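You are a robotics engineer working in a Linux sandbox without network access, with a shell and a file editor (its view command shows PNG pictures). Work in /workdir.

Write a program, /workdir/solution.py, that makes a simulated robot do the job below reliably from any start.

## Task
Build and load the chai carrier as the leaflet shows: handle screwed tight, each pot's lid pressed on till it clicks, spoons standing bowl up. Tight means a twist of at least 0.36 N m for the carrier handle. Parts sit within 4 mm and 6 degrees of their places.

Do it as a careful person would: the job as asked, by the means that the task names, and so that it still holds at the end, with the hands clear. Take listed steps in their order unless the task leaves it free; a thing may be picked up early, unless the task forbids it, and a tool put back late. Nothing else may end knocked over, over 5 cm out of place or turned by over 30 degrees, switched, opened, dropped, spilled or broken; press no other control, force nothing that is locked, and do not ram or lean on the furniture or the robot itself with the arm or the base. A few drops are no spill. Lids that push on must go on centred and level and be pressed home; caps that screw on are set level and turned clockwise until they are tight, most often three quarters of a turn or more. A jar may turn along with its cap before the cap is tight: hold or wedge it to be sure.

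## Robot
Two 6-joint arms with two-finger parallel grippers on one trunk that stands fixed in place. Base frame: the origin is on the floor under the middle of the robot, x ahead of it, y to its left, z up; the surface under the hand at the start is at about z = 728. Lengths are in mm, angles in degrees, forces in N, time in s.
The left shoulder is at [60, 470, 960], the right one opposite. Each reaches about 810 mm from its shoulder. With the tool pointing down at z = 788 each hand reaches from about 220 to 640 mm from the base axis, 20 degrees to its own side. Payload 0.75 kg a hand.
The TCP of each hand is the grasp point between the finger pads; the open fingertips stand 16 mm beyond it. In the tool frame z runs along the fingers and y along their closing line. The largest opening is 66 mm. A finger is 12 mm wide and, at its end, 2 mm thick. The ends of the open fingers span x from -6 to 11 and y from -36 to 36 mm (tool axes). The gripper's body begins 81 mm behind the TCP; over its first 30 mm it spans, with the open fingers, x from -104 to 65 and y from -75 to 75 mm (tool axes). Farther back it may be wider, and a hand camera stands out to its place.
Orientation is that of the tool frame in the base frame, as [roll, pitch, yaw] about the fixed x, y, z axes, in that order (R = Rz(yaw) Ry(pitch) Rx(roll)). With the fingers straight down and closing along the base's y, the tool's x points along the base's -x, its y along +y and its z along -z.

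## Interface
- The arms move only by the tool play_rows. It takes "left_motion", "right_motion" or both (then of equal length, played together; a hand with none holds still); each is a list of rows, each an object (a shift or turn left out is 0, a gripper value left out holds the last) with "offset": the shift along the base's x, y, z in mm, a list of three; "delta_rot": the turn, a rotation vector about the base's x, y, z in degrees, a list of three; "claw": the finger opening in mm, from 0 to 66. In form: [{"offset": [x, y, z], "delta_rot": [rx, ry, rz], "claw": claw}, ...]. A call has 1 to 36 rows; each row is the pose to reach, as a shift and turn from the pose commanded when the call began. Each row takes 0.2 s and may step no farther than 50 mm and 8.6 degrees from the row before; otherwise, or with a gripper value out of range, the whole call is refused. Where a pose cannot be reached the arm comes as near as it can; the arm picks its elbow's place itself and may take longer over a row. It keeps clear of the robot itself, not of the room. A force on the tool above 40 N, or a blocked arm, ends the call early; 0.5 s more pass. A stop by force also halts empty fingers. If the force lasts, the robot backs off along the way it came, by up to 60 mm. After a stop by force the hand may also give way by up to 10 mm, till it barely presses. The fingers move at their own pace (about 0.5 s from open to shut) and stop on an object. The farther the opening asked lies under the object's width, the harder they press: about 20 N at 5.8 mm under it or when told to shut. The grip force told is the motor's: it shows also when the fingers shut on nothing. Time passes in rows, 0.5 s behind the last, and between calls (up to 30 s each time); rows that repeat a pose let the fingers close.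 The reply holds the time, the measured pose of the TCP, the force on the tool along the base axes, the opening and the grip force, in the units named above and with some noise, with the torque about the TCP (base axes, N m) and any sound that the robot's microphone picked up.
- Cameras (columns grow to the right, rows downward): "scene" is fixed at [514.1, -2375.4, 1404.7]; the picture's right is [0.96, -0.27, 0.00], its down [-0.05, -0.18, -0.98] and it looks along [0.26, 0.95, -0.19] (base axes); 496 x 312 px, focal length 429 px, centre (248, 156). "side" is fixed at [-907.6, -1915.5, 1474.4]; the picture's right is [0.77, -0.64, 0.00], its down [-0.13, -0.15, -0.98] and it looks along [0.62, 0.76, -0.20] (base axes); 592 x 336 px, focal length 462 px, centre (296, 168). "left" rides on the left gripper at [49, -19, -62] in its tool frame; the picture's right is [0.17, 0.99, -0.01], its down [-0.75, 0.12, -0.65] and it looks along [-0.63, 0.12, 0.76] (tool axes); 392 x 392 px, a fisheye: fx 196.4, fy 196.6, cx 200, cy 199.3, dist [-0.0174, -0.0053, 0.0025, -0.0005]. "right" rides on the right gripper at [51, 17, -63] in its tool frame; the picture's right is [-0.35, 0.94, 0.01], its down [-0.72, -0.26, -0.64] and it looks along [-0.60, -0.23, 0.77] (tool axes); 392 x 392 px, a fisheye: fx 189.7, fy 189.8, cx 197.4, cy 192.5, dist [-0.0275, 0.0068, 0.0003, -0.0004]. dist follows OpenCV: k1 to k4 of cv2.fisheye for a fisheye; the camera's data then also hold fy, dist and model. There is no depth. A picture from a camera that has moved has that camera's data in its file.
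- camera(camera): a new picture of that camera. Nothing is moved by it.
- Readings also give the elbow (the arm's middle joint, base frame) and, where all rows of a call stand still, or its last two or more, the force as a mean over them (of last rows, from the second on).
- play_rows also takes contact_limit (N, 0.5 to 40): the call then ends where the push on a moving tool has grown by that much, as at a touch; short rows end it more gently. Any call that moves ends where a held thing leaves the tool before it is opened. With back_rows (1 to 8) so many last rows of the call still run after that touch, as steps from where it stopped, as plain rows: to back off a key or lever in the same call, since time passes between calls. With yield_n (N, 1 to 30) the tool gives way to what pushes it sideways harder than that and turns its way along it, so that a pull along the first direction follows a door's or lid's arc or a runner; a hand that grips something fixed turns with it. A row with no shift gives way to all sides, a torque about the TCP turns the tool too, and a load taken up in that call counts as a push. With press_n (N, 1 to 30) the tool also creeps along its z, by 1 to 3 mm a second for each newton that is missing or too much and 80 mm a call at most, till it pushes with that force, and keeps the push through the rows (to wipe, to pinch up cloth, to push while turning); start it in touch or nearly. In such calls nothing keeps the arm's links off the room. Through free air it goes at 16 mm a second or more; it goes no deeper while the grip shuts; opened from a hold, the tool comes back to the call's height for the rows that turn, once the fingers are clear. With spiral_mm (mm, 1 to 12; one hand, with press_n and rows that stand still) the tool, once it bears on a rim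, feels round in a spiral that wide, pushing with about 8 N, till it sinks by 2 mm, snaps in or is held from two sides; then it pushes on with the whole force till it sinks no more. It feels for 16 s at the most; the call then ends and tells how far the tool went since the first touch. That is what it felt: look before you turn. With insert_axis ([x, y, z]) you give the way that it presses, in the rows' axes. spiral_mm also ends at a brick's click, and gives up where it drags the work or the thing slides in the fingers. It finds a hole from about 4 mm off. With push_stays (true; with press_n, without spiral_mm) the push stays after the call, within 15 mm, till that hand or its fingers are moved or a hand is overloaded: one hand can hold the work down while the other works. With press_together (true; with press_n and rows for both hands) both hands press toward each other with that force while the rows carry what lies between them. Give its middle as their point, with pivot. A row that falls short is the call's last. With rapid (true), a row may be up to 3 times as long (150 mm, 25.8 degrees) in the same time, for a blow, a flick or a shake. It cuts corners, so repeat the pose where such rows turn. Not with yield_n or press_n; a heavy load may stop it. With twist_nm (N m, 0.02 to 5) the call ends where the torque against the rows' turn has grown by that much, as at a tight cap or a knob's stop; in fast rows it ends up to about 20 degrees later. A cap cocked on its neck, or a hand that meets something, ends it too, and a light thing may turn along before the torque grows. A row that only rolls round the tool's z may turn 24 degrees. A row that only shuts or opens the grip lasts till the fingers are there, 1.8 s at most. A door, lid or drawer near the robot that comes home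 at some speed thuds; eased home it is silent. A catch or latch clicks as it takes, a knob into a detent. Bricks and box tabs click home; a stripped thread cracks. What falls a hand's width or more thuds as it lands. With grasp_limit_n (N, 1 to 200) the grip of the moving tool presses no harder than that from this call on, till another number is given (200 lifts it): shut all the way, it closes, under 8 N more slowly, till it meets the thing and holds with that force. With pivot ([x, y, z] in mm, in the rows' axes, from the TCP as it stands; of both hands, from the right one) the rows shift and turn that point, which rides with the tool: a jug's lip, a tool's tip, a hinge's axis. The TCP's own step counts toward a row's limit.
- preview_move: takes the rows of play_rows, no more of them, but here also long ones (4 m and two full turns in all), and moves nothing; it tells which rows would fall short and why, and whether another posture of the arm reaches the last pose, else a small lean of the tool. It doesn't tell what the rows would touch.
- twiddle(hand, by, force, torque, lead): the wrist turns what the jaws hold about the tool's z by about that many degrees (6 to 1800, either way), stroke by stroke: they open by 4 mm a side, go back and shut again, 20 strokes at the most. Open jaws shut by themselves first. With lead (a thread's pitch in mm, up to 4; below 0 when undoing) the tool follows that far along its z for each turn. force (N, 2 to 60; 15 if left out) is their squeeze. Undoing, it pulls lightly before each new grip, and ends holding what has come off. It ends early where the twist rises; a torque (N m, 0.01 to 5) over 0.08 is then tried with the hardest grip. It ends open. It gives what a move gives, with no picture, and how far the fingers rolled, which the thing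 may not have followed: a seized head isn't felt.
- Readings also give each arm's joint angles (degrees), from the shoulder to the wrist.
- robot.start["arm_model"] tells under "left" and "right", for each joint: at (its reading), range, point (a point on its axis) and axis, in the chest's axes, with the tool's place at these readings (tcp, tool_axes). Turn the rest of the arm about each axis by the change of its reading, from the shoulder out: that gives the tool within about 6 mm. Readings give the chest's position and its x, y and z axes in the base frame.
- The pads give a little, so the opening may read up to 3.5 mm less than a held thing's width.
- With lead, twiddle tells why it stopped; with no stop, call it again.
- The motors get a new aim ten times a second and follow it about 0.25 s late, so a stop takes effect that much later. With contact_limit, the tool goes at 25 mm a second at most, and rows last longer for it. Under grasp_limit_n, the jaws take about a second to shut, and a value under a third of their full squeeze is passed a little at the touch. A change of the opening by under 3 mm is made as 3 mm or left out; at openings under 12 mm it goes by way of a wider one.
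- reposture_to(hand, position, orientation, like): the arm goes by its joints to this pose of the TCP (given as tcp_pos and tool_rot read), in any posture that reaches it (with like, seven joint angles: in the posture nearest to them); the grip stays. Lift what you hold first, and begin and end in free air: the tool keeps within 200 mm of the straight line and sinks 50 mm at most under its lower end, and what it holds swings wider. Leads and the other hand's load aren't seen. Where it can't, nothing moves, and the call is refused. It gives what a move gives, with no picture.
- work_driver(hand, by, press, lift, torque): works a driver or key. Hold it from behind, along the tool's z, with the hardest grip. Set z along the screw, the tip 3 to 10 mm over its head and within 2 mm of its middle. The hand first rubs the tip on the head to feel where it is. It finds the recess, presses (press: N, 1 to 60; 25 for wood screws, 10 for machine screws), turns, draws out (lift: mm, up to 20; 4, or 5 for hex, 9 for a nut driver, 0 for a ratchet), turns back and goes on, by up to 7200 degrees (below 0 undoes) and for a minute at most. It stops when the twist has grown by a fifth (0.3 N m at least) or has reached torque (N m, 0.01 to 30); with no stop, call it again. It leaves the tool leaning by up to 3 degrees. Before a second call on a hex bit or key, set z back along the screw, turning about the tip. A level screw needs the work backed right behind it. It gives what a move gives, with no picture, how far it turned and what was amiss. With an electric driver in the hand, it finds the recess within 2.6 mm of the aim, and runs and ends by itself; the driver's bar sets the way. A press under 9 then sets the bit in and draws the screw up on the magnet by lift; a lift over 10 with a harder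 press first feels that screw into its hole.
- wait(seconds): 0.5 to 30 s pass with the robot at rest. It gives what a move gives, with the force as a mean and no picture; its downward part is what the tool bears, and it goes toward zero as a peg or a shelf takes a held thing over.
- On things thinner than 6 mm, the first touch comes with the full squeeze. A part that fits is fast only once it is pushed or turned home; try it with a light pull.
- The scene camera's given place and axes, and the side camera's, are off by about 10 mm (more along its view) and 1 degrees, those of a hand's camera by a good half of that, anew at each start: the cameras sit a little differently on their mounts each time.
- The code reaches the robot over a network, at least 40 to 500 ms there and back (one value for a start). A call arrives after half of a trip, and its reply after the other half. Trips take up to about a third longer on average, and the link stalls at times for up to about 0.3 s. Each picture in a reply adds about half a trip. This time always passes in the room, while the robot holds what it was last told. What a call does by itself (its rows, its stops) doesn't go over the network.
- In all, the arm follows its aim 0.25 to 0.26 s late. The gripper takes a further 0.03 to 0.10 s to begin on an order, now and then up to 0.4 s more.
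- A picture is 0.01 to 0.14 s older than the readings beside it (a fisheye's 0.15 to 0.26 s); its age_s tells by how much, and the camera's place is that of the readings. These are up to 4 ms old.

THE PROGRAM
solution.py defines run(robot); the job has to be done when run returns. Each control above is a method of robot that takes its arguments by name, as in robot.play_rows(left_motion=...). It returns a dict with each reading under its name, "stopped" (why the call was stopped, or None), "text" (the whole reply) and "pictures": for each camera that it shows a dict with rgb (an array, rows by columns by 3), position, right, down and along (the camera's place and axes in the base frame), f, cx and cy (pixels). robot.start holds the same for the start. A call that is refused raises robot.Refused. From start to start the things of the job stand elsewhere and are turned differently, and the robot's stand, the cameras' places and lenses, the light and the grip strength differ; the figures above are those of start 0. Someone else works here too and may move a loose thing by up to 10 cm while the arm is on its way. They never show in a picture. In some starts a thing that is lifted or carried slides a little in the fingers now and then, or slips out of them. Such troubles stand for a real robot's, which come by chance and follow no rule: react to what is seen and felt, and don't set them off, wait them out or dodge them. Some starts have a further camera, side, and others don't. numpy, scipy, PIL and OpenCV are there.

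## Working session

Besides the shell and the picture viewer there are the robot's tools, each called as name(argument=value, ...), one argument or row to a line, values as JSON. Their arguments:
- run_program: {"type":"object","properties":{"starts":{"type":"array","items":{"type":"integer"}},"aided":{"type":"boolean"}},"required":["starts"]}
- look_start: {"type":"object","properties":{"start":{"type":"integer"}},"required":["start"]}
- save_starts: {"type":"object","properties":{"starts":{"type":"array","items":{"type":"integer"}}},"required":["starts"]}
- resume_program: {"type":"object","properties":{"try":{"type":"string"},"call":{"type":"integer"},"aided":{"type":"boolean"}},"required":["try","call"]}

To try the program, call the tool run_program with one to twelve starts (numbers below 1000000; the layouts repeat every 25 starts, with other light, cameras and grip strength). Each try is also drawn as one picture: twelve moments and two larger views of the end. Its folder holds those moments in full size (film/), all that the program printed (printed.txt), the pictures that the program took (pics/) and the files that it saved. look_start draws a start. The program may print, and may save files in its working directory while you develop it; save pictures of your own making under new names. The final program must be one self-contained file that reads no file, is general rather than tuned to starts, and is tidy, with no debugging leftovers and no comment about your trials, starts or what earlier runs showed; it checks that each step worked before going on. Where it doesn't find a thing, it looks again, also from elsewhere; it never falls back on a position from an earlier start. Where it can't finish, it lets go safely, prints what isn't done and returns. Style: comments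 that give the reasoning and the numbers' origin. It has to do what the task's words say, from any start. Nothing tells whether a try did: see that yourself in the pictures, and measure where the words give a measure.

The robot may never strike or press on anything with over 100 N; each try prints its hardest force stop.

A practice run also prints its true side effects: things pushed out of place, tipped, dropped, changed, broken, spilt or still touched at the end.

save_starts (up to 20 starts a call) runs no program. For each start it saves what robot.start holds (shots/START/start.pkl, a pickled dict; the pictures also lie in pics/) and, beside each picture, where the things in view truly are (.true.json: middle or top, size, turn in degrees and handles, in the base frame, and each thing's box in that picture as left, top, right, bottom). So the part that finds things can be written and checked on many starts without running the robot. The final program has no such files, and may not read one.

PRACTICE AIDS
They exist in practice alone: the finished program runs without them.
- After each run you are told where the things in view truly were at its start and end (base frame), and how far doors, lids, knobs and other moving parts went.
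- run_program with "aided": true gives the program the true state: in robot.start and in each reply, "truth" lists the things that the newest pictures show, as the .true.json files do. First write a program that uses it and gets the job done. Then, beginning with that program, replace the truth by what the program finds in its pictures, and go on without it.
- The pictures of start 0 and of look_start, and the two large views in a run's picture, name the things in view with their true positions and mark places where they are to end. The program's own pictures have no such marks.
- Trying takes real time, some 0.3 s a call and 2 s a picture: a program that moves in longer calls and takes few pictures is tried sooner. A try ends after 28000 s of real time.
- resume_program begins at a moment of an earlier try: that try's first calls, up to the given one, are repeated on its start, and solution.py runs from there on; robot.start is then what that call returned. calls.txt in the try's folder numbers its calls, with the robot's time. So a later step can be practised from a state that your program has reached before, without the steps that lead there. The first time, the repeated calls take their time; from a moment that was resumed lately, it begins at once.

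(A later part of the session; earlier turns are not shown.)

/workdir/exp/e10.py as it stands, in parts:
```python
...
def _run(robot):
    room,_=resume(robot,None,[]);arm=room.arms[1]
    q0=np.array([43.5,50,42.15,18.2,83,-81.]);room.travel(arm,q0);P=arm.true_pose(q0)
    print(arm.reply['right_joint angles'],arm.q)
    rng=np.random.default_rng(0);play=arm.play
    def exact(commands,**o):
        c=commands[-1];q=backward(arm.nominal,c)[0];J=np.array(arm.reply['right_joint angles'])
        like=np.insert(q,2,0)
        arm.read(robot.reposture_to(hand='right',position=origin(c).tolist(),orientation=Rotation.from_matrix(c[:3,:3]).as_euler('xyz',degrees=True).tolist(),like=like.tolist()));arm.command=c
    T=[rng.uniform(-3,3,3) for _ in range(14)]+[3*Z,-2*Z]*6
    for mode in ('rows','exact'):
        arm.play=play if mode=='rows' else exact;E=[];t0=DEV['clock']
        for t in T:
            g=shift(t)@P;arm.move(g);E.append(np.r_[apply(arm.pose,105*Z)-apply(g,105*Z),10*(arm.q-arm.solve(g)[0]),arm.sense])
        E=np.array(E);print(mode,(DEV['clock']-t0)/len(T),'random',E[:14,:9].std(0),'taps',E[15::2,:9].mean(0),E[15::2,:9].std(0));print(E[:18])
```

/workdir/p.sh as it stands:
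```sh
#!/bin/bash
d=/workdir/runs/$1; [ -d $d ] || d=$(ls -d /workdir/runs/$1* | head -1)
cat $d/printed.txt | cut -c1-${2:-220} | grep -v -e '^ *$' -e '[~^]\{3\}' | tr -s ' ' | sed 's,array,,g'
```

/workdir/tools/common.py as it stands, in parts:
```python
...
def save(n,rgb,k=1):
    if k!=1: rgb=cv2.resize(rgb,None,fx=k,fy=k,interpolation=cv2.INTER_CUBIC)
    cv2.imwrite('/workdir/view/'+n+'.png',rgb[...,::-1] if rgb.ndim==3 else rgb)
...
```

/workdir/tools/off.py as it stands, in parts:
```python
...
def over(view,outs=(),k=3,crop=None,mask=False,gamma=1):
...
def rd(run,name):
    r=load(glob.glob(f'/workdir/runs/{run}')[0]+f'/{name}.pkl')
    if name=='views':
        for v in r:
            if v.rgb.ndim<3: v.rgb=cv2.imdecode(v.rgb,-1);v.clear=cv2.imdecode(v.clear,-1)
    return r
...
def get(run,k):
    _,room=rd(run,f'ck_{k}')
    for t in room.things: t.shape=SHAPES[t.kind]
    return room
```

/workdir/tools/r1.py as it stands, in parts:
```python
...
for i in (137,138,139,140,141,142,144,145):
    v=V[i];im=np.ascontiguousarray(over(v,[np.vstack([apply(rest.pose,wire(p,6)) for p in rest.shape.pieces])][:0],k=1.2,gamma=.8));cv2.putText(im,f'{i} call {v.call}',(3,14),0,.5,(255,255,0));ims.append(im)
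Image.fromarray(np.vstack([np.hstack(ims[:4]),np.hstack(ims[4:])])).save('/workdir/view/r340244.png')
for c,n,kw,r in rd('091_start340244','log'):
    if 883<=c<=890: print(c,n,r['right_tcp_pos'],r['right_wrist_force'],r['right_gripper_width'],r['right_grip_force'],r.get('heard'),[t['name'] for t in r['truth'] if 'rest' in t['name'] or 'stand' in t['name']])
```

```bash
cd /workdir && sed -n 300,560p src/80_job.py; cat src/90_run.py
```

```text
    for _ in range(4):
        gaps = clearance(hands.poses, finger_pieces(0), rod([-120, -74, -2], [120, -74, -2], 0, 2))
        hands.poses = shift(np.outer(gaps, Y)) @ hands.poses
    hands.poses = inv(plate.seat) @ shift(PLATE_SEAT * Z) @ hands.poses  # the plate may lie either way round
    return hands


def push_toward(room, home):
    """Push the carrier on by 50 mm at most, along a line through its middle. A line that passes
    beside the middle steers it, as if its friction acted 130 mm out."""
    base, plate = room.one("base"), room.one("plate")
    x, y, _, _, _, yaw = untwist(inv(base.pose) @ home)
    slant = np.clip(x / max(y, 25), -0.35, 0.35)  # more, and the fingers would slide along the edge
    way = base.pose @ shift(np.outer(np.linspace(-12, np.clip(y - 12, 25, 50), 9), [slant, 1, 0]))
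    hands = pushing_hands(plate, -74 * slant + np.clip(130**2 * np.radians(yaw) / max(y, 80), -70, 70))
    plan = Plan(room, plate, way[-1:] @ plate.seat, later=room.obstacles(room.carrier()), grips=hands)
    if plan.cost == np.inf:
        raise Trouble("no hand can get at the carrier's edge")
    note('PUSH', plan.arm.side, plan.cost, x, y, yaw, 180 - lean(plan.grip), bearing(axis_of(plan.grip)), origin(plan.grip))  #DEV
    arm, hand = plan.arm, plate.seat @ plan.grip
    room.park(arm.partner)
    arm.grip(0)
    room.travel(arm, arm.solve(shift(30 * Z) @ way[0] @ hand)[0])
    arm.settle(way[0] @ hand, within=2.5, tries=2)
    slide_carrier(room, arm, way, hand)
    arm.move(base.pose @ shift([0, -25, 25]) @ hand, step=10)
    find_carrier(room)


def clear_way(room, limit=None):
    """Take the rest out of the carrier's way home. This is tried as soon as the glasses have
    left room for it, since pots are handed from arm to arm on that ground."""
    base = room.one("base")
    way = straight_way(base.pose, room.homes["base"], 40)
    if rests_in_way(room, way):
        move_rest(room, [*(way @ shift(12 * X)), *(way @ shift(-12 * X)), base.pose @ shift(-50 * Y)], limit=limit)


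def put_back(room):
    """Push the carrier home, since a grip on the handle might work it loose; then bring the
    rest home. The task allows 50 mm, of which half is left for errors."""
    base, rest, homes = room.one("base"), room.one("rest"), room.homes
    way, lane = straight_way(base.pose, homes["base"], 40), rod(origin(base.pose), origin(homes["base"]), 180, 20)
    for part in [thing for thing in room.things if thing.kind in ROUND and thing.seat is None]:
        if clearance(way, [CARRIER_BODY], part.spheres()).min() < 0:  # left there when the work was broken off
            plan = aside_plan(room, part, np.vstack([room.obstacles([part]), lane]))
            pick(room, plan)
            put_down(room, plan.arm, plan.target)
    for _ in range(10):
        _, y, _, _, _, yaw = untwist(inv(base.pose) @ homes["base"])
        if y < (23 if abs(yaw) < 15 else -5):  # one that is askew may go a little beyond
            break
        clear_way(room)
        push_toward(room, homes["base"])
    if apart(base.pose, homes["base"]) > 40:
        raise Trouble("the carrier has not got back to its place")
    if apart(rest.pose, homes["rest"]) > 30 or abs(wrap(untwist(inv(rest.pose) @ homes["rest"])[5], 180)) > 20:
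        spots = homes["rest"] @ shift(box((0, -15, 15), (0, -15, 15), [0]))
        gaps = clearance(spots, rest.shape.pieces, room.obstacles([rest]))
        spots = spots[:1] if gaps[0] > 20 else spots[gaps >= min(gaps.max(), 6)]
        if room.reserve < 0:  # no hand could bring it back as it lay; its two ends are alike
            spots = np.vstack([spots, spots @ HALF_TURN[1]])
        move_rest(room, [base.pose], spots)


def look_at_bowl(room, spoon):
    """Pictures of a spoon in the carrier from three sides or more. The handle's bar hides it
    from across the carrier, so the far spoon takes both hands' cameras."""
    base, views = room.one("base"), []
    bowl = apply(base.pose @ spoon.seat, BOWL_MIDDLE)
    across, nearest = bearing(bowl - origin(base.pose)), room.nearest_arm(bowl)
    for arm in (nearest, nearest.partner):
        if len(views) < 3:
            views += [view for swing in (-35, 0, 35) if abs(wrap(arm.outward(bowl) + swing - across)) > 22
                      for view in room.look_at(arm, bowl, swing, 20, 140)]
    return views


def bowl_offset(room, spoon):
    """How far the bowl of a spoon in the carrier stands off the upright through its hole.
    Each camera's place is taken from the plate in its picture."""
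    base, views = room.one("base"), look_at_bowl(room, spoon)
    cameras = {view: inv(base.pose) @ view.pose
               for view in views if locate_carrier(room, [view], apply(spoon.seat, 35 * Z))}
    for view, pose in cameras.items():
        view.pose = base.pose @ pose
    foot = apply(base.pose, origin(spoon.seat))
    found = max((refit(Thing("spoon", shift(foot) @ twist(np.r_[0, 0, 0, tilt]) @ turn(2, yaw)), list(cameras),
                       room.resting(spoon), (1, 1, 0.5, 2, 2, 20), foot, (4, 3, 2, 2))
                 for tilt in (0 * Z, *(4 * heading(np.arange(0, 360, 60)))) for yaw in range(0, 180, 45)),
                key=lambda found: found.merit)
    note('BOWL', len(views), len(cameras), found.merit, ((apply(found.pose, BOWL_MIDDLE) - foot) @ base.pose[:3, :3])[:2], rel('spoon', origin(spoon.seat)))  #DEV
    record('bowl', [(v.index, v.pose) for v in cameras], found.pose, base.pose, origin(spoon.seat))  #DEV
    if found.merit < 0.85:  # the glasses veil it, and it is known to stand there
        raise Trouble("the spoon's bowl is not seen")
    spoon.seat = inv(base.pose) @ shift(foot) @ turn(2, bearing(axis_of(found.pose, 0)))
    return (apply(found.pose, BOWL_MIDDLE) - foot) * [1, 1, 0]


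def lead_bowl(room, spoon, off):
    """Lead a spoon's bowl a little past the upright, to where its tip is, in a pinch so light
    that it swivels and does not drag the carrier. Tells whether a hand could get at it."""
    base, stroke = room.one("base"), -off - 2.5 * unit(off)
    spoon.pose, room.reserve = shift(off) @ base.pose @ spoon.seat, 1
    plan = Plan(room, spoon, shift([stroke]) @ spoon.pose, later=room.obstacles([spoon]), grips=BOWL_GRIPS)
    if plan.cost == np.inf:
        return False
    note('PLAN', plan.arm.side, plan.cost, 180 - lean(spoon.pose @ plan.grip), plan.opening, origin(plan.grip)[2])  #DEV
    get_ready(room, plan)
    arm, hand = plan.arm, inv(base.pose) @ spoon.pose @ plan.grip
    room.travel(arm, arm.solve(base.pose @ hand @ shift(-BACK * Z))[0])
    views = [arm.look()]
    if not locate_carrier(room, views, apply(spoon.seat, 35 * Z)):  # from low down, the glasses hide the plate
        found = [refit(glass, views, room.resting()) for glass in room.all("glass")]
        if sum(now.merit > 1.2 and norm(now.middle - glass.middle) < 7
               for now, glass in zip(found, room.all("glass"))) < 2:
            raise Trouble("the carrier is not where it was")
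    reach_for(arm, spoon, base.pose @ hand)
    arm.grip(0, grasp_limit_n=3)
    note('pinched', arm.width, rel('spoon', origin(spoon.seat)))  #DEV
    arm.settle(shift(stroke) @ base.pose @ hand, within=1, tries=3)
    note('moved', origin(arm.pose) - origin(base.pose @ hand) - stroke, rel('spoon', origin(spoon.seat)))  #DEV
    release(arm, plan.opening - arm.width)
    return True


def right_spoons(room):
    """A spoon leans by up to 6 degrees where its tip has gone to the other side of the socket.
    With its bowl within 5 mm, it leans by under 4 degrees and its middle is within the task's 4 mm."""
    for spoon in [spoon for _, spot in SPOONS for spoon in seated_at(room, "spoon", spot)]:
        off, tries = bowl_offset(room, spoon), 0
        while norm(off) > 5 and tries < 6 and lead_bowl(room, spoon, off):
            off, tries = bowl_offset(room, spoon), tries + 1
        if norm(off) > 5:
            print(f"A spoon leans in its hole, with its bowl {norm(off):.0f} mm aside.")


# The task asks for 0.36 N m. The wrist's own friction reads as 0.1 more, and a margin is added.
TIGHT = 0.62
PITCH = 1.25  # an M8 thread


def turn_bar(arm, push):
    """One stroke clockwise, a call at a time since a thread comes tight within a few degrees.
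    Gives the twist at its end."""
    arm.follow([arm.q], effort=pushing(arm, -push * Z))
    twist_felt = 0.0
    while twist_felt < TIGHT and arm.q[5] < 156:
        arm.play([arm.command @ turn(2, min(16 if twist_felt < 0.2 else 2.5, 160 - arm.q[5]))])
        twist_felt = arm.reply[arm.side + "_torque"][2]
        if twist_felt > .17: note('twist', arm.q[5], *feel(arm), tsay('handle'), tsay('base'))  #DEV
    arm.follow([arm.q - 0.5 * np.eye(6)[5]])
    return twist_felt


def on_bar(arm, handle):
    """The upright grip on the handle's bar that leaves the wrist most room to turn it."""
    grips = [frame(apply(handle.pose, (BAR_HEIGHT + 3) * Z), -Z, way * axis_of(handle.pose, 0)) for way in (1, -1)]
    q, ok = arm.solve(np.array(grips))
    return grips[np.where(ok & (q[:, 5] > -160), q[:, 5], np.inf).argmin()]


def stand_handle(room, handle, height, along):
    """Note how high the handle stands on the stud, and which way its bar points."""
    base = room.one("base")
    handle.seat = shift(height * Z) @ turn(2, bearing(along) - bearing(axis_of(base.pose, 0)))
    handle.pose = base.pose @ handle.seat


def find_bar(room, arm, handle):
    """Look how the handle stands on the stud; it may have turned any way."""
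    views, height = [arm.look()], origin(handle.seat)[2]
    found = max((refit(Thing("handle", handle.pose @ turn(2, yaw)), views, slack=(5, 5, 3, 1, 1, 12))
                 for yaw in range(0, 180, 9)), key=lambda found: found.merit)
    note('bar', found.merit, apply(inv(room.one("base").pose), origin(found.pose)), bearing(axis_of(found.pose, 0)), tsay('handle'))  #DEV
    record('seen', views[0].index, 'handle', found.pose)  #DEV
    if found.merit < 1:
        if height > PLATE_SEAT:  # it has not been turned yet, so it may have toppled
            handle.seat, room.in_work = None, handle
        raise Trouble("the handle is not seen on the stud")
    stand_handle(room, handle, height, axis_of(found.pose, 0))
    handle.pose = found.pose


def screw_on_handle(room):
    """One hand holds the carrier by its plate while the other turns the bar from above. A hand
    that works alone presses the carrier onto the table instead: 8 N hold it against some 1 N m."""
    if not stud_in_reach(room):  # the carrier has been moved since
        bring_near(room)
    insert(room, "handle", THREAD_START * Z)
    handle, plate = room.one("handle"), room.one("plate")
    arm = room.nearest_arm(handle.middle)
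    holders = [other for other in room.arms if other is not arm]
    if holders:
        room.fixtures.append(rod(apply(handle.pose, 270 * Z), apply(handle.pose, 370 * Z), 130, 30))  # the turning hand
        plan = Plan(room, plate, plate.pose[None], holders, grips=WEB_GRIPS)
        room.fixtures.pop()
        grasp(room, plan)
    arm.grip(44)
    room.travel(arm, arm.solve(shift(BACK * Z) @ on_bar(arm, handle))[0])
    find_bar(room, arm, handle)
    goal = on_bar(arm, handle)
    room.travel(arm, arm.solve(shift(BACK * Z) @ goal)[0])
    for _ in range(14):  # half a turn each; the thread is about four turns long
        arm.move(goal, step=10)
        arm.settle(goal, within=1.2, tries=2)
        if not 13 < arm.grip(0) < 23:
            raise Trouble("the fingers missed the handle's bar")
        begin = arm.q[5]
        tight = turn_bar(arm, 3 if holders else 8) >= TIGHT
        note('stroke', arm.q[5], origin(arm.pose) - origin(goal), *feel(arm), tsay('handle'), tsay('base'))  #DEV
        goal = goal @ turn(2, arm.q[5] - begin) @ shift((arm.q[5] - begin) / 360 * PITCH * Z)
        stand_handle(room, handle, PLATE_SEAT, axis_of(goal, 0))
        arm.grip(44)
        arm.move(shift(32 * Z) @ goal, step=12)
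        if tight:
            break
        back = arm.q - 180 * np.eye(6)[5]
        if all(arm.follow(np.linspace(arm.q, back, 24)) for _ in range(2)):
            raise Trouble("the hand is stopped as it turns back for the next stroke")
        goal = goal @ turn(2, 180)
    if holders:
        release(holders[0], 20)
        move_carrier(room, plate.pose @ inv(plate.seat))
    else:
        find_carrier(room)
    if not tight:
        raise Trouble("the handle turns but does not come tight")


# The leaflet's steps. Far holes are filled before near ones, which would be in the hand's way.
POTS = (("white", 40), ("green", -40))
SPOONS = list(zip(("far", "near"), SPOON_HOLES + SPOON_SEAT * Z))
STEPS = [
    ("the sleeve on the stud", insert, "sleeve", TRAY_FLOOR * Z),
    ("the ring plate on the base", fit_plate),
    ("the carrier within reach", bring_near),
    ("the handle screwed on tight", screw_on_handle),
    *[(f"glass {i + 1} in its hole", insert, "glass", spot)
      for i, spot in enumerate(box((50, -50, -128), (40, -40), [TRAY_FLOOR]))],
    ("the plate's rest out of the way", clear_way, np.inf),
    *[(f"the {colour} pot in its hole", insert, colour + " pot", [128, y, TRAY_FLOOR]) for colour, y in POTS],
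    *[(f"the {colour} lid pressed on", insert, colour + " lid", [128, y, 66]) for colour, y in POTS],
    *[(f"the {which} spoon in its hole", insert, "spoon", spot) for which, spot in SPOONS],
]
# These are done even where the work had to be broken off.
LAST_STEPS = [
    ("the carrier and the plate's rest back in their places", put_back),
    ("the spoons' lean checked", right_spoons),
]


# --------------------------------------------------------------------------------------
# Running the steps, and recovering from trouble.
# --------------------------------------------------------------------------------------
def set_aside(room, arm):
    """Put what is held back where it came from, or else on any free spot."""
    thing = arm.held
    turns = ANY_TURN if thing.kind in ROUND else HALF_TURN
    spots = arm.taken_from[None]
    if thing.kind not in ("plate", "spoon"):  # these two go nowhere but on their rest or block
        spots = spots[clearance(spots, thing.shape.pieces, room.obstacles()) > 0]
        spots = np.vstack([spots, free_spots(room, thing, room.obstacles())])
    put_down(room, arm, best_place(room, arm, (spots[:, None] @ turns).reshape(-1, 4, 4)))


def set_down_anyhow(room, arm):
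    """The last resort: go over the spot that the thing came from, if there is a way, and lower
    it till it rests on whatever is below, or as far as the arm can."""
    arm.guess_command()
    arm.fix_command()
    hands = np.array([arm.taken_from @ inv(arm.in_hand), arm.taken_at])  # as it stood, or as it was taken
    q, ok = arm.solve(shift(np.outer((0, 30, 70, 120, 200), Z)) @ hands[:, None])
    for goal in [goal for goal in q[:, 1:][ok[:, 1:] & ok[:, :1]] if room.route(arm, goal) is not None][:1]:
        with contextlib.suppress(Trouble):
            room.travel(arm, goal)
    if arm.held:
        lowest = apply(arm.pose @ arm.in_hand, arm.held.shape.corners)[:, 2].min()
        with contextlib.suppress(Trouble):
            lower(arm, shift((room.table - lowest) * Z) @ arm.pose)
    release(arm)


def clear_hands(room):
    """Let go of everything without dropping it, and take the hands away."""
    for arm in sorted(room.arms, key=lambda arm: bool(arm.held and arm.held.seat is None)):
        for unload in (set_aside, set_aside, set_down_anyhow, set_down_anyhow):
            try:
                if arm.held and arm.held.seat is None:
                    unload(room, arm)
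                elif not room.is_parked(arm):
                    release(arm)
                room.park(arm)
                break
            except Exception as trouble:
                note('CLEARING', repr(trouble), '>'.join(f.name for f in traceback.extract_tb(trouble.__traceback__)[1:]))  #DEV
                print(f"While clearing the {arm.side} hand: {trouble}.")
                room.failed.append(arm.pose)


TRIES = 5


def attempt(room, what, step, *args):
    """Do a step; after trouble, let go, see how things stand now, and try again."""
    for tries in range(TRIES):
        try:
            if tries and room.ground is not None:
                look_again(room, everywhere=tries > 1)
            step(room, *args)
            checkpoint(room)  #DEV
            room.failed, room.reserve = [], RESERVE
            return True
        except Exception as trouble:  # also a refused call, or a fit that breaks down on some picture
            print(f"Trouble with {what}: {trouble}.")
            note('TROUBLE', type(trouble).__name__, 'at', '>'.join(f.name for f in traceback.extract_tb(trouble.__traceback__)[1:]))  #DEV
            room.failed += [arm.pose for arm in room.arms if not room.is_parked(arm)]
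            clear_hands(room)
    return False


def run(robot):
    room = Room(robot)
    steps = [("the parts found", prepare)] + STEPS
    room, steps = resume(robot, room, steps)  #DEV
    while steps and (attempt(room, *steps[0]) or steps[0][1] is clear_way):  # that one can wait
        steps.pop(0)
    steps += [step for step in LAST_STEPS if "rest" in room.homes and not attempt(room, *step)]
    clear_hands(room)
    print("Not done: " + "; ".join(step[0] for step in steps) + "." if steps else "The carrier is built and loaded.")
```

```bash
cd /workdir && cat src/20_arm.py src/50_room.py
```

```text
# --------------------------------------------------------------------------------------
# The arms.
# --------------------------------------------------------------------------------------
# Link sizes, read off robot.start["arm_model"]: the upper arm is cranked by 60 in 300.
UPPER_ARM = np.array([60.0, 0.0, 300.0])
FOREARM, HAND = 300.0, 199.7
# The wrist reaches 606 from the shoulder; stopping short keeps the elbow clearly bent.
WRIST_REACH = 598.0
# The model's joint ranges, less a margin where the job can spare it. The wrist always stays
# bent one way, since it has to whirl round to pass through straight.
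JOINT_LOW = np.array([-150.0, -60.0, 25.0, -168.0, 9.0, -168.0])
JOINT_HIGH = np.array([150.0, 70.0, 165.0, 168.0, 122.0, 168.0])
JOINT_STIFFNESS = np.array([95, 145, 230, 70, 110, 27])  # N m per radian, from pushes on the table
WIDE_OPEN = 66.0


class Trouble(Exception):
    """A step did not work out; the message says what was seen or felt."""


class OutOfReach(Trouble):
    """Seen from close by, a thing is too far off for the grip that was planned."""


def forward(shoulder, q):
    """Tool pose for joint angles (..., 6)."""
    q = np.moveaxis(np.asarray(q), -1, 0)
    return (shoulder @ turn(2, q[0]) @ turn(1, q[1]) @ shift(UPPER_ARM) @ turn(1, q[2])
            @ shift(FOREARM * Z) @ turn(2, q[3]) @ turn(1, q[4]) @ turn(2, q[5])
            @ shift(HAND * Z))


def backward(shoulder, pose):
    """Joint angles for tool poses, elbow up, and the wrist's distance from the shoulder."""
    pose = inv(shoulder) @ pose
    wrist = origin(pose) - HAND * axis_of(pose)
    far, upper = norm(wrist), norm(UPPER_ARM)
    crank = np.arctan2(UPPER_ARM[0], UPPER_ARM[2])
    bend = np.arccos(np.clip((far**2 - upper**2 - FOREARM**2) / (2 * upper * FOREARM), -1, 1))
    rise = np.arctan2(FOREARM * np.sin(bend), upper + FOREARM * np.cos(bend))
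    q0 = bearing(wrist)
    q1 = np.degrees(np.arctan2(norm(wrist[..., :2]), wrist[..., 2]) - rise - crank)
    q2 = np.degrees(bend + crank)
    m = turn(1, -q1 - q2) @ turn(2, -q0) @ pose
    q5 = np.degrees(np.arctan2(m[..., 2, 1], -m[..., 2, 0]))
    return np.stack([q0, q1, q2, bearing(axis_of(m)), lean(m), q5], -1), far


def trails(q):
    """Reading minus command of each joint after it has moved down its scale (first row) or
    up it (second row). Measured in free air; the shoulder's share grows as it leans out."""
    out = np.sin(np.radians(q[1]))
    sag = np.array([0, 0.92 + out, 0.42, 0, 0, 0])
    friction = np.array([0.15, 0.92 + 0.52 * out, 0.38, 0.2, 0.26, 0.15])
    return np.array([sag + friction, sag - friction])


class Arm:
    """One arm: turns true poses into rows, and readings into true poses."""

    def __init__(self, robot, side):
        self.robot, self.side, self.partner = robot, side, None
        self.sign = 1 if side == "left" else -1
        start = robot.start
        self.nominal = shift(np.add(start["arm_model"][side]["point"][1], start["chest position"]))
        # What calibration corrects: the shoulder's place, the joints' zeros, the camera.
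        self.shoulder, self.zeros = self.nominal, np.zeros(6)
        self.heard = ""  # the sounds during this arm's moves
        self.read(start)
        self.told_mount = inv(self.reading) @ told_pose(start["pictures"][side])
        self.mount, self.mount_firmness = self.told_mount, np.eye(6)
        self.extra_trail = np.zeros((2, 6))
        self.guess_command()
        self.lens_radius = self.grey = None
        self.held = self.in_hand = self.held_width = None  # the thing in the fingers, its pose and width there
        self.taken_from = self.taken_at = None  # its pose and the hand's when it was taken

    def read(self, reply):
        self.reply = reply
        self.heard += reply.get("heard") or ""
        self.reading = shift(reply[self.side + "_tcp_pos"])
        self.reading[:3, :3] = Rotation.from_euler(
            "xyz", reply[self.side + "_tool_rot"], degrees=True).as_matrix()
        self.width = reply[self.side + "_gripper_width"]
        # The told joint angles come in tenths of a degree, a millimetre at the hand.
        self.q = backward(self.nominal, self.reading)[0]

    def true_pose(self, q):
        return forward(self.shoulder, q + self.zeros)

    @property
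    def pose(self):
        return self.true_pose(self.q)

    def solve(self, pose, reach=WRIST_REACH):
        """Motor angles for true poses, and whether each is within reach."""
        q, far = backward(self.shoulder, pose)
        q = q - self.zeros
        return q, (far < reach) & np.all((q > JOINT_LOW) & (q < JOINT_HIGH), -1)

    def outward(self, point):
        return bearing(point - origin(self.shoulder))

    def play(self, commands, claw=None, **options):
        """Send commanded poses as rows. Tells why the robot stopped early, if it did."""
        poses = [self.command]
        for pose in commands:  # split what exceeds a row's 50 mm or 8.6 degrees
            last, step = poses[-1], untwist(inv(poses[-1]) @ pose)
            parts = int(max(norm(step[:3]) / 48, norm(step[3:]) / 8.2)) + 1
            poses += [between(last, pose, (i + 1) / parts) for i in range(parts)]
        for first in range(1, len(poses), 20):  # 20 rows turn less than half a turn
            chunk, rows = poses[first:first + 20], []
            for pose in chunk:
                rows.append({"offset": (origin(pose) - origin(self.command)).tolist(),
                             "delta_rot": untwist(pose @ inv(self.command))[3:].tolist()})
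                if claw is not None:
                    rows[-1]["claw"] = float(np.clip(claw, 0, WIDE_OPEN))
            self.read(self.robot.play_rows(**{self.side + "_motion": rows}, **options))
            self.command = chunk[-1]
            short = [text for key, text in self.reply.items() if "out of reach" in key]
            for arm in (self, self.partner) if self.reply["stopped"] or short else ():
                arm.guess_command()
            if self.held and self.width < 0.55 * self.held_width:
                raise Trouble(f"the {self.let_go().name} has slipped out of the fingers")
            if self.reply["stopped"] or short:
                return self.reply["stopped"] or short[0]
        return None

    def let_go(self):
        """Count the held thing as standing on its own from now on."""
        thing, self.held = self.held, None
        thing.pose = self.pose @ self.in_hand
        return thing

    def guess_command(self):
        """Rows count from the commanded pose, which is not told. At the start and after a
        stop of either arm it lies about where the arm stands, less its sag."""
        self.command = forward(self.nominal, self.q - trails(self.q).mean(0))
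        self.command_known = False
        self.sense = np.zeros(6)  # the way each joint moved last
        self.effort = 0.0

    def fix_command(self):
        """Make the commanded pose known again by naming it outright."""
        if self.command_known:
            return
        angles = Rotation.from_matrix(self.command[:3, :3]).as_euler("xyz", degrees=True)
        try:
            self.read(self.robot.reposture_to(
                hand=self.side, position=origin(self.command).tolist(), orientation=angles.tolist(),
                like=list(self.reply[self.side + "_joint angles"])))
        except self.robot.Refused:
            return
        self.command_known = not self.reply["stopped"]

    def aim(self):
        return backward(self.nominal, self.command)[0]

    def follow(self, path, effort=0.0, **options):
        """Go along motor angles, each joint aimed ahead by what it is going to trail, and
        by `effort` more. A joint that need not move keeps its aim; nor is it turned back
        through its whole friction for a trifle."""
        self.fix_command()
        at, aim, aims = self.q.copy(), self.aim() - self.effort, []
        for q in path:
            moves = np.abs(q - at + 0.03 * self.sense) > 0.07
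            self.sense[moves] = np.sign(q - at)[moves]
            at[moves] = q[moves]
            aim = np.where(moves, at - np.choose(self.sense > 0, trails(q) + self.extra_trail), aim)
            aims.append(aim + effort)
        self.effort = effort
        # One more row at the end: the arm follows a quarter of a second late.
        return self.play(forward(self.nominal, aims + aims[-1:]), **options)

    def straight(self, goal, start=None, step=25.0, reach=WRIST_REACH):
        """Motor angles along a straight line to a pose, or None where that leaves the reach."""
        path = [self.q if start is None else start]
        begin = self.true_pose(path[0])
        way = untwist(inv(begin) @ goal)
        count = int(max(norm(way[:3]) / step, norm(way[3:]) / min(step / 2, 6))) + 1
        for i in range(count):
            q, ok = self.solve(begin @ twist(way * (i + 1) / count), reach)
            if not ok or np.abs(q - path[-1]).max() > 30:
                return None
            path.append(q)
        return path[1:]

    def move(self, goal, step=25.0, **options):
        """Straight to a pose, `step` mm to a row. It may take a little more reach than was planned."""
        path = self.straight(goal, step=step, reach=WRIST_REACH + 4)
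        if path is None:
            raise Trouble(f"the {self.side} arm cannot reach {origin(goal).round()}")
        return self.follow(path, **options)

    def settle(self, goal, within=0.7, tries=5):
        """In free air: repeat a move till the readings say that the hand is there. The
        motors' aims come in steps, so each try lands anew within about 0.6 mm."""
        wanted = self.solve(goal)[0]
        for _ in range(tries):
            miss, asked = origin(self.pose) - origin(goal), wanted - self.q
            if norm(miss[:2]) < within and abs(miss[2]) < within + 1:
                break
            self.move(goal, step=12.0)
            # Friction differs from place to place: allow for most of what was missed here.
            learnt = 0.5 * np.clip(self.q - wanted, -0.4, 0.4) * np.array([asked < -0.1, asked > 0.1])
            self.extra_trail = np.clip(self.extra_trail + learnt, -0.7, 0.7)

    def grip(self, opening, **options):
        self.play([self.command] * 2, claw=opening, **options)
        return self.width

    def strength(self):
        """How hard the empty fingers can squeeze."""
        opening = self.width
        self.grip(0, grasp_limit_n=200)
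        force = self.reply[self.side + "_grip_force"]
        self.grip(opening)
        return force

    def look(self):
        return View(self, self.robot.camera(camera=self.side)["pictures"][self.side])


# --------------------------------------------------------------------------------------
# What stands where, and ways through it.
# --------------------------------------------------------------------------------------
# The rest of the hand in tool axes, as convex pieces (from the task's figures and from
# pictures of one hand by the other): the fingers' rail, the wrist, the bracket on its back.
HAND_BODY = [box((-30, 25), (-75, 75), (-76, -102)), box((-32, 28), (-30, 30), (-100, -215)),
             box((-115, -30), (-23, 23), (-88, -137))]
CAMERA_BODY = box((-14, 14), (-14, 14), (3, -20))  # in the camera's axes
# The robot's own deck, where rows are cut short: it ends at x = 180 and z = 840, and bears the arms' feet.
DECK = np.vstack([rod([x, -600, 820], [x, 600, 820], 21, 15) for x in (160, 125)]
                 + [rod([100, y, 860], [60, y, 990], 70, 45) for y in (-470, 470)])
# A way leaves each of its ends by one of these steps aside, and then by one of the rises.
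SIDESTEPS = [0 * Z, *[far * heading(angle) + 15 * Z for far in (35, 75) for angle in range(0, 360, 45)]]
KEPT_LEVEL = ("pot", "plate")  # one would spill, the other swing in the fingers
RISES = (0, 50, 100, 160, 220)
RESERVE = 2.5  # room that a plan leaves, since a grip never comes out quite as planned


def hand_pieces(arm):
    return HAND_BODY + [apply(arm.told_mount, CAMERA_BODY)]


def clearance(poses, pieces, obstacles, floor=-np.inf):
    """Least gap between the convex pieces, at each of the poses, and the spheres or the
    floor. Gaps over 30 mm are not told apart."""
    if len(poses) > 300:  # in lots, to spare memory
        return np.concatenate([clearance(lot, pieces, obstacles, floor)
                               for lot in np.array_split(poses, len(poses) // 300 + 1)])
    gap = np.full(len(poses), 30.0)
    for piece in pieces if len(poses) else []:
        corners = apply(poses, piece)
        gap = np.minimum(gap, corners[..., 2].min(1) - floor)
        reach = obstacles[:, 3:] + 30
        near = obstacles[np.all((obstacles[:, :3] + reach > corners.min((0, 1)))
                                & (obstacles[:, :3] - reach < corners.max((0, 1))), 1)]
        apart = cdist(corners.mean(1), near[:, :3]) - near[:, 3] - norm(piece - piece.mean(0)).max()
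        i, j = np.nonzero(apart < gap[:, None])
        local = np.einsum("nij,ni->nj", poses[i, :3, :3], near[j, :3] - origin(poses)[i])
        faces = faces_of(piece)
        np.minimum.at(gap, i, (local @ faces[:, :3].T + faces[:, 3]).max(1) - near[j, 3])
    return gap


class Room:
    """The table and everything on it, as spheres that the hands keep away from."""

    def __init__(self, robot):
        self.arms = [Arm(robot, "left"), Arm(robot, "right")]
        self.arms[1].partner, self.arms[0].partner = self.arms
        self.table = TABLE_ABOUT
        # Till the table has been surveyed, nothing goes lower than the tallest part stands.
        self.floor = TABLE_ABOUT + 160
        self.centre = None  # the spot of the table where the ring plate lay
        self.facing = 0.0  # the way from there to the back of the table
        self.ground = None  # the sides of the patch of table that the parts stood on
        self.things, self.fixtures = [], [DECK]
        self.wanted = dict(STOCK)  # how many of each thing there have to be
        self.homes = {}  # where the things stood that are moved only for a while
        self.in_work = None  # the thing that was handled last
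        self.failed = []  # tool poses at which something went wrong
        self.reserve = RESERVE

    def all(self, name):
        return [thing for thing in self.things if thing.name == name]

    def one(self, name):
        if not self.all(name):
            raise Trouble(f"the {name} is nowhere to be seen")
        return self.all(name)[0]

    def loose(self, name):
        return [thing for thing in self.all(name) if thing.seat is None]

    def carrier(self):
        return [thing for thing in self.things if thing.seat is not None or thing.kind == "base"]

    def top_of_carrier(self):
        return self.one("plate" if any(thing.kind == "plate" for thing in self.carrier()) else "base")

    def on_table(self, ahead, aside):
        """Spots so far from the centre toward the back of the table, and so far to its left."""
        return apply(shift(self.centre) @ turn(2, self.facing), box(ahead, aside, [0]))

    def nearest_arm(self, point):
        return min(self.arms, key=lambda arm: norm(origin(arm.shoulder) - point))

    def resting(self, but=None):
        return [thing for thing in self.things if thing not in (but, *[arm.held for arm in self.arms])]

    def obstacles(self, ignore=()):
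        return np.vstack([t.spheres() for t in self.resting() if t not in ignore] + self.fixtures)

    def body_of(self, arm):
        """An arm's hand, forearm and load, as an obstacle to the other arm."""
        wrist = apply(arm.pose, -HAND * Z)
        hand = [(a + b) / 2 for piece in hand_pieces(arm) for i, a in enumerate(piece) for b in piece[i:]]
        parts = [spheres(apply(arm.pose, np.vstack(finger_pieces(arm.width) + hand)), 12),
                 rod(apply(arm.pose, -70 * Z), wrist, 35, 25), rod(wrist, arm.reply[arm.side + "_elbow"], 45, 40)]
        if arm.held:
            arm.held.pose = arm.pose @ arm.in_hand
            parts.append(arm.held.spheres())
        return np.vstack(parts)

    def home(self, arm):
        """Out to the arm's own side, high over the table and out of the other's way."""
        spot = origin(arm.nominal) + [300, -60 * arm.sign, 110 if arm.held else 50]
        return arm.solve(aimed(spot, -12 * arm.sign, 10))[0]

    def raised(self, arm, q, rise):
        """The way straight up from a posture, drawn in toward the shoulder where it must be."""
        pose = arm.true_pose(q)
        for back in (0, 0.3, 0.6, 1.0) if rise else ():
            path = arm.straight(shift(rise * (Z - back * heading(arm.outward(origin(pose))))) @ pose, q, 20)
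            if path is not None:
                return path
        return []

    def route(self, arm, goal):
        """Motor angles that lead to a posture without touching anything, or None."""
        pieces = finger_pieces(arm.width) + hand_pieces(arm)
        if arm.held:
            pieces += [apply(arm.in_hand, piece) for piece in arm.held.shape.pieces]
        ends, other = arm.true_pose(np.array([arm.q, goal])), self.body_of(arm.partner)
        other[:, 3] += max(clearance(ends, pieces, other).min() - 12, 0)  # a wide berth, if the ends allow
        obstacles = np.vstack([self.obstacles(), other])
        end_gaps = clearance(ends, pieces, obstacles, self.floor)
        if end_gaps[1] < -3:
            return None
        # Should these sag on a long way, their far edges drop by up to 80 and 40 mm.
        far = arm.held and np.abs(goal - arm.q).max() > 25
        wanted_rise = {"plate": 160, "rest": 100}.get(arm.held.kind, 0) if far else 0

        def lack(path):
            """How much of its safe distance a path lacks at the worst; 1 is a touch."""
            path = np.array(path)
            poses = arm.true_pose(np.vstack([path, (path[1:] + path[:-1]) / 2]))
            if np.abs(np.diff(path, axis=0)).max(initial=0) > 31 or self.spills(arm, poses):
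                return np.inf
            # 22 mm allows for sag and cut corners; near the ends, what they leave will do.
            away = cdist(origin(poses), origin(ends))
            need = np.minimum(22, (np.minimum(end_gaps - 2, 10) + 0.12 * np.maximum(away - 40, 0)).min(1))
            # Away from the ends, stay over the glasses too: one may have been moved.
            aside = cdist(origin(poses)[:, :2], origin(ends)[:, :2]).min(1)
            floor = np.maximum(self.floor, self.table + 80 * (aside > 80))
            return max(0, ((need - clearance(poses, pieces, obstacles, floor)) / np.maximum(need, 5)).max())

        def exits(q, steps):
            """The best way out to each height."""
            legs = [[q] + leg for step in steps
                    for leg in [arm.straight(shift(step) @ arm.true_pose(q), q, 12)] if leg]
            legs = [leg for leg in legs if lack(leg) < 0.6] or [[q]]
            return [min((leg + self.raised(arm, leg[-1], rise) for leg in legs), key=lack) for rise in RISES]

        # A detour leads in a wider arc round the shoulder, or by the arm's parking place.
        direct = self.sweep(arm, arm.q, goal)
        middle = arm.true_pose(direct[len(direct) // 2])
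        wide, ok = arm.solve(shift(np.outer((70, 130), Z) + 70 * heading(arm.outward(origin(middle)))) @ middle)
        best = (0.6, None)
        for steps, *via in ([SIDESTEPS[:1]], [SIDESTEPS], *[[SIDESTEPS, q] for q in (self.home(arm), *wide[ok])]):
            if not via:
                lasts = exits(goal, steps)
                pairs = [(first, last[::-1], min(up, down)) for up, first in zip(RISES, exits(arm.q, steps))
                         for down, last in zip(RISES, lasts)]
            for path, last, rise in sorted(pairs, key=lambda pair: len(pair[0] + pair[1])):
                for q in via + last[:1]:
                    path = path + self.sweep(arm, path[-1], q)
                path = path + last[1:]
                best = min(best, (max(lack(path), (wanted_rise - rise) / 300), path[1:]), key=lambda pair: pair[0])
                if best[0] < 0.1:
                    return best[1]
        note('tight route', best[0])  #DEV
        return best[1]

    def spills(self, arm, poses):
        return arm.held and arm.held.kind in KEPT_LEVEL and \
            lean(poses @ arm.in_hand).max() > lean(arm.pose @ arm.in_hand) + 12

    def sweep(self, arm, start, goal):
        """Evenly from one posture to another, with what is held kept level if it has to be."""
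        count = int(np.max(np.abs(goal - start) / [3.5, 3.5, 4.5, 7, 6, 7])) + 1
        path = np.linspace(start, goal, count + 1)[1:]
        if arm.held and arm.held.kind in KEPT_LEVEL and not arm.held.toppled:
            ups = np.linspace(*axis_of(arm.true_pose(np.array([start, goal])) @ arm.in_hand), count + 1)[1:]
            for q, up in zip(path, unit(ups)):
                wrist = arm.true_pose(q) @ shift(-HAND * Z)
                righting = np.degrees(np.cross(axis_of(wrist @ arm.in_hand), up)) @ wrist[:3, :3]
                upright, ok = arm.solve(wrist @ twist(np.r_[0, 0, 0, righting]) @ shift(HAND * Z))
                if ok:
                    q[:] = upright
        return list(path)

    def travel(self, arm, goal):
        path = self.route(arm, goal)
        if path is None:
            self.failed.append(arm.true_pose(goal))
            raise Trouble(f"no free way for the {arm.side} arm")
        arm.extra_trail *= 0.7
        stopped = arm.follow(path)
        if stopped:
            raise Trouble(f"the {arm.side} arm was stopped on its way: {stopped}")
        miss = untwist(inv(arm.true_pose(goal)) @ arm.pose)
        arm.command_known &= norm(miss[:3]) < 6 and norm(miss[3:]) < 1  # what friction can explain
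        arm.fix_command()
        if norm(origin(arm.pose) - origin(arm.true_pose(goal))) > 14:
            raise Trouble(f"the {arm.side} arm is held up at {origin(arm.pose).round()}")

    def is_parked(self, arm):
        return norm(origin(arm.pose) - origin(arm.true_pose(self.home(arm)))) < 30

    def park(self, arm):
        if not self.is_parked(arm):
            self.travel(arm, self.home(arm))

    def look_at(self, arm, point, swing=0, tilt=5, away=210):
        """Take a picture of a spot, from about `away` with the least tilt that the arm can
        reach; steeper if the deck would hide it. Gives it in a list, empty if there is no way."""
        if arm not in self.arms:
            return []
        if not arm.partner.held:
            self.park(arm.partner)
        for more in (0, 50, 100):
            tilts = np.r_[tilt:62:4.0, tilt - 4:-25:-4.0]
            q, ok = arm.solve(aimed(point, arm.outward(point) + swing, tilts)
                              @ shift(np.outer(away + more + tilts, [0.08, 0, -1])))
            in_sight = ok & past_deck(origin(arm.true_pose(q) @ arm.mount), point - 40 * X)
            for goal in q[in_sight if in_sight.any() else ok][:4:3]:
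                pose, pieces = arm.true_pose(goal[None]), finger_pieces(arm.width) + hand_pieces(arm)
                obstacles = np.vstack([self.obstacles(), self.body_of(arm.partner) + [0, 0, 0, 18]])
                if clearance(pose, pieces, obstacles, self.floor) > 12 and self.route(arm, goal) is not None:
                    try:
                        self.travel(arm, goal)
                    except Trouble as trouble:  # a picture from where it has got to may do as well
                        print(f"On the way to look: {trouble}.")
                    return [arm.look()]
        return []
```

```bash
cd /workdir/tools && cat > k1.py <<'E'
from off import *
from PIL import Image
run='092_start380034'
V=rd(run,'views')
for c,n,kw,r in rd(run,'log'):
    if 296<=c<=309 and 'right_tcp_pos' in r: print(c,n,r['right_tcp_pos'],r['right_tool_rot'],r['right_joint angles'],r['right_wrist_force'],r['right_gripper_width'],r.get('heard'),[(t['name'][-6:],t['centre'],t['yaw'],t['tilt']) for t in r.get('truth',[]) if 'handle' in t['name'] or 'stirr' in t['name'] or 'block' in t['name']])
ims=[]
for v in [v for v in V if 290<=v.call<=312][-4:]+rd('092_start340244','views')[111:115]:
    im=np.ascontiguousarray(over(v,k=1.1,gamma=.8));cv2.putText(im,f'call {v.call}',(3,14),0,.5,(255,255,0));ims.append(im)
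Image.fromarray(np.vstack([np.hstack(ims[:4]),np.hstack(ims[4:])])).save('/workdir/view/k092.png')
E
python3 k1.py; cd ..; ./p.sh 092_start380034 230 | grep -n -B14 -A14 'cannot reach' | cut -c1-230
```

```text
296 play_rows [317.8, -439.8, 737.0] [178.8, 0.7, 152.1] [6.2, 20.3, 0.0, 141.2, 2.2, 17.4, 32.0] [3.6, 0.4, 4.5] 26.2 None [(' spoon', [324.0, -320.0, 783.0], 131.0, 0), ('handle', [315.0, -440.0, 729.0], -116.0, 91), (' block', [301.0, -277.0, 735.0], -92.0, 0)]
297 play_rows [316.2, -440.2, 735.9] [179.0, 0.4, 152.1] [6.2, 20.4, 0.0, 141.2, 2.1, 17.5, 32.1] [0.9, 1.1, 3.9] 26.2 None [(' spoon', [324.0, -320.0, 783.0], 131.0, 0), ('handle', [315.0, -440.0, 729.0], -116.0, 91), (' block', [301.0, -277.0, 735.0], -92.0, 0)]
298 play_rows [316.0, -441.2, 736.0] [179.3, 0.5, 151.7] [6.2, 20.4, 0.0, 141.2, 1.2, 17.6, 33.3] [2.0, -0.1, 2.6] 9.0 None [(' spoon', [324.0, -320.0, 783.0], 131.0, 0), ('handle', [315.0, -440.0, 729.0], -117.0, 91), (' block', [301.0, -277.0, 735.0], -92.0, 0)]
299 play_rows [317.7, -441.9, 768.7] [179.0, 1.0, 151.9] [5.9, 12.9, 0.0, 141.5, 0.8, 24.2, 33.3] [8.1, 2.9, -12.0] 9.0 None [(' spoon', [324.0, -320.0, 783.0], 131.0, 0), ('handle', [316.0, -441.0, 762.0], -117.0, 92), (' block', [301.0, -277.0, 735.0], -92.0, 0)]
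301 play_rows [314.4, -409.9, 796.1] [-179.1, 0.9, -71.4] [12.5, 7.5, 0.0, 140.2, 1.8, 31.5, -97.7] [-0.9, -1.2, -10.9] 9.0 None [(' spoon', [324.0, -320.0, 783.0], 131.0, 0), ('handle', [314.0, -411.0, 789.0], 20.0, 91), (' block', [301.0, -277.0, 735.0], -92.0, 0)]
302 play_rows [310.0, -395.8, 757.5] [-178.6, -0.2, -6.4] [15.6, 15.8, 0.0, 140.8, 3.0, 22.8, -160.9] [3.3, -0.3, 4.9] 9.0 None [(' spoon', [324.0, -319.0, 783.0], 131.0, 0), ('handle', [310.0, -396.0, 750.0], 85.0, 89), (' block', [301.0, -277.0, 735.0], -92.0, 0)]
304 play_rows [310.6, -394.4, 745.2] [-177.3, 0.3, -6.3] [14.8, 18.7, 0.0, 140.5, 7.5, 20.2, -165.9] [-5.1, -0.6, 5.2] 9.0 None [(' spoon', [299.0, -287.0, 783.0], -179.0, 2), (' spoon', [324.0, -319.0, 783.0], 141.0, 0), ('handle', [311.0, -394.0, 738.0], 85.0, 90), (' block', [301.0, -277.0, 735.0], -92.0, 0)]
305 play_rows [431.7, -314.5, 896.3] [179.3, 0.4, -71.8] [22.5, 15.7, 0.0, 101.4, 0.5, 63.6, -86.0] [-11.2, -5.3, -2.3] 9.0 None [(' spoon', [299.0, -287.0, 783.0], -179.0, 2), (' spoon', [317.0, -379.0, 721.0], -38.0, 90), ('handle', [432.0, -315.0, 888.0], 19.0, 91), (' block', [301.0, -277.0, 735.0], -93.0, 0)]
306 play_rows [516.9, -188.6, 754.9] [-177.2, -1.0, -156.3] [32.6, 53.0, 0.0, 64.5, -2.9, 64.0, 10.1] [-4.1, -3.3, 2.9] 9.0 None [(' spoon', [299.0, -287.0, 783.0], -179.0, 2), (' spoon', [317.0, -379.0, 721.0], -38.0, 90), ('handle', [516.0, -189.0, 747.0], -65.0, 90)]
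308 play_rows [519.8, -188.2, 743.9] [-176.2, -0.5, -156.2] [32.9, 54.5, 0.0, 63.8, -4.2, 62.9, 10.9] [-7.7, -5.4, 2.4] 9.0 None [('handle', [519.0, -188.0, 736.0], -65.0, 91), (' block', [301.0, -277.0, 735.0], -93.0, 0)]
309 play_rows [520.5, -187.6, 736.2] [-176.1, -0.4, -156.1] [32.9, 55.5, 0.0, 63.4, -4.2, 62.2, 10.9] [-15.4, -9.8, 9.3] 9.2 None [('handle', [520.0, -187.0, 729.0], -65.0, 91), (' block', [301.0, -277.0, 735.0], -93.0, 0)]
65-[271/96] at [-0.4 -1.5 -1.9 0.2 0.1 0. ]
66-[272/96] width 27.1 [-1. -1.8 -2.2 0.5 -0.2 0. ]
67-[275/96] towed [ 0.6 -0.1 -0.3 -0.1 -0. 0.4] [([369.0, 9.0, 745.0], -95.0, 0)] [([315.0, -440.0, 729.0], -116.0, 91)]
68-[279/97] carrier 0.93 322 [-0.4 4.3 1.7 -0.1 0.2 -0.8]
69-[283/98] hold rest 0.8 70 [-1.3 0.2 1.6 -0.5 -1.4 0.3] 10.8
70-[285/98] put [ 1.2 1.6 -0.8]
71-[288/99] seen rest 2.06 [ 0.3 1.9 -0.5 0. 0. -0.1]
72-[288/99] CHECKPOINT 3 clock 562.6 MB 396
73-[291/99] PLAN handle right False 11.84 2.82 0.0 [ 0. 10. 71.3] [ 237.4 -388.6 728.8]
74-[293/100] seen handle 1.52 [ 0.2 0.2 2. 0.4 1.6 -0.5]
75-[297/100] at [-1.5 0.7 -0.1 -0.2 -0.2 0. ]
76-[298/100] width 9.0 [-1.7 -0.2 -0.2 0.1 -0.3 0.4]
77-[300/101] hold handle 0.83 116 [-0.2 -0.1 -0.7 -1.5 -0.8 0.3] 9.0
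78-[303/102] hold handle 0.86 115 [-0. -0. -0.7 -1.3 0.5 0. ] 9.0
79:Trouble with the handle screwed on tight: the right arm cannot reach [ 307. -395. 733.].
80-[304/102] TROUBLE Trouble at screw_on_handle>insert>fetch>put_down>lower>move
81-[305/102] !!MOVED stirring spoon [324.0, -319.0, 783.0] [317.0, -379.0, 721.0] 90 hands [841, 219]
82-[307/103] hold handle 0.77 115 [-0.1 -0.2 -0.1 -0.9 0.1 0.1] 9.0
83-[309/103] put [ 0.3 -0.2 -0.5]
84-[312/104] seen handle 1.52 [-0.2 0.4 -1. -1.5 -1.2 -0. ]
85-[316/105] carrier 0.91 329 [-0.7 0.1 1.4 -0. 0.1 0.1]
86-[323/108] looked again [('spoon', ([ 351.9, -284.3, 781.7]), 53)]
87-[324/108] PLAN handle right True 3.9 26.83 63.0 [ 0. 10. 84.3] [363.5 10.3 763.2]
88-[326/109] seen handle 1.55 [ 2.2 -0.5 -1.1 -0. -2.1 0.5]
89-[329/109] at [-0.7 0.3 -1.4 -0.1 -0.2 0. ]
90-[330/109] width 9.0 [-1.7 -0.1 -0.9 0. -0.3 0. ]
91-[332/110] hold handle 0.91 106 [-0.7 -0.1 -0.2 0.8 -0.1 -0.3] 9.0
92-[336/111] hold handle 0.93 107 [-0. 0.3 -0.5 -0.1 0.1 0. ] 9.0
93-[336/111] carrier 0.93 139 [ 0.4 -0.3 1.4 0.1 0.1 -0.1]
```

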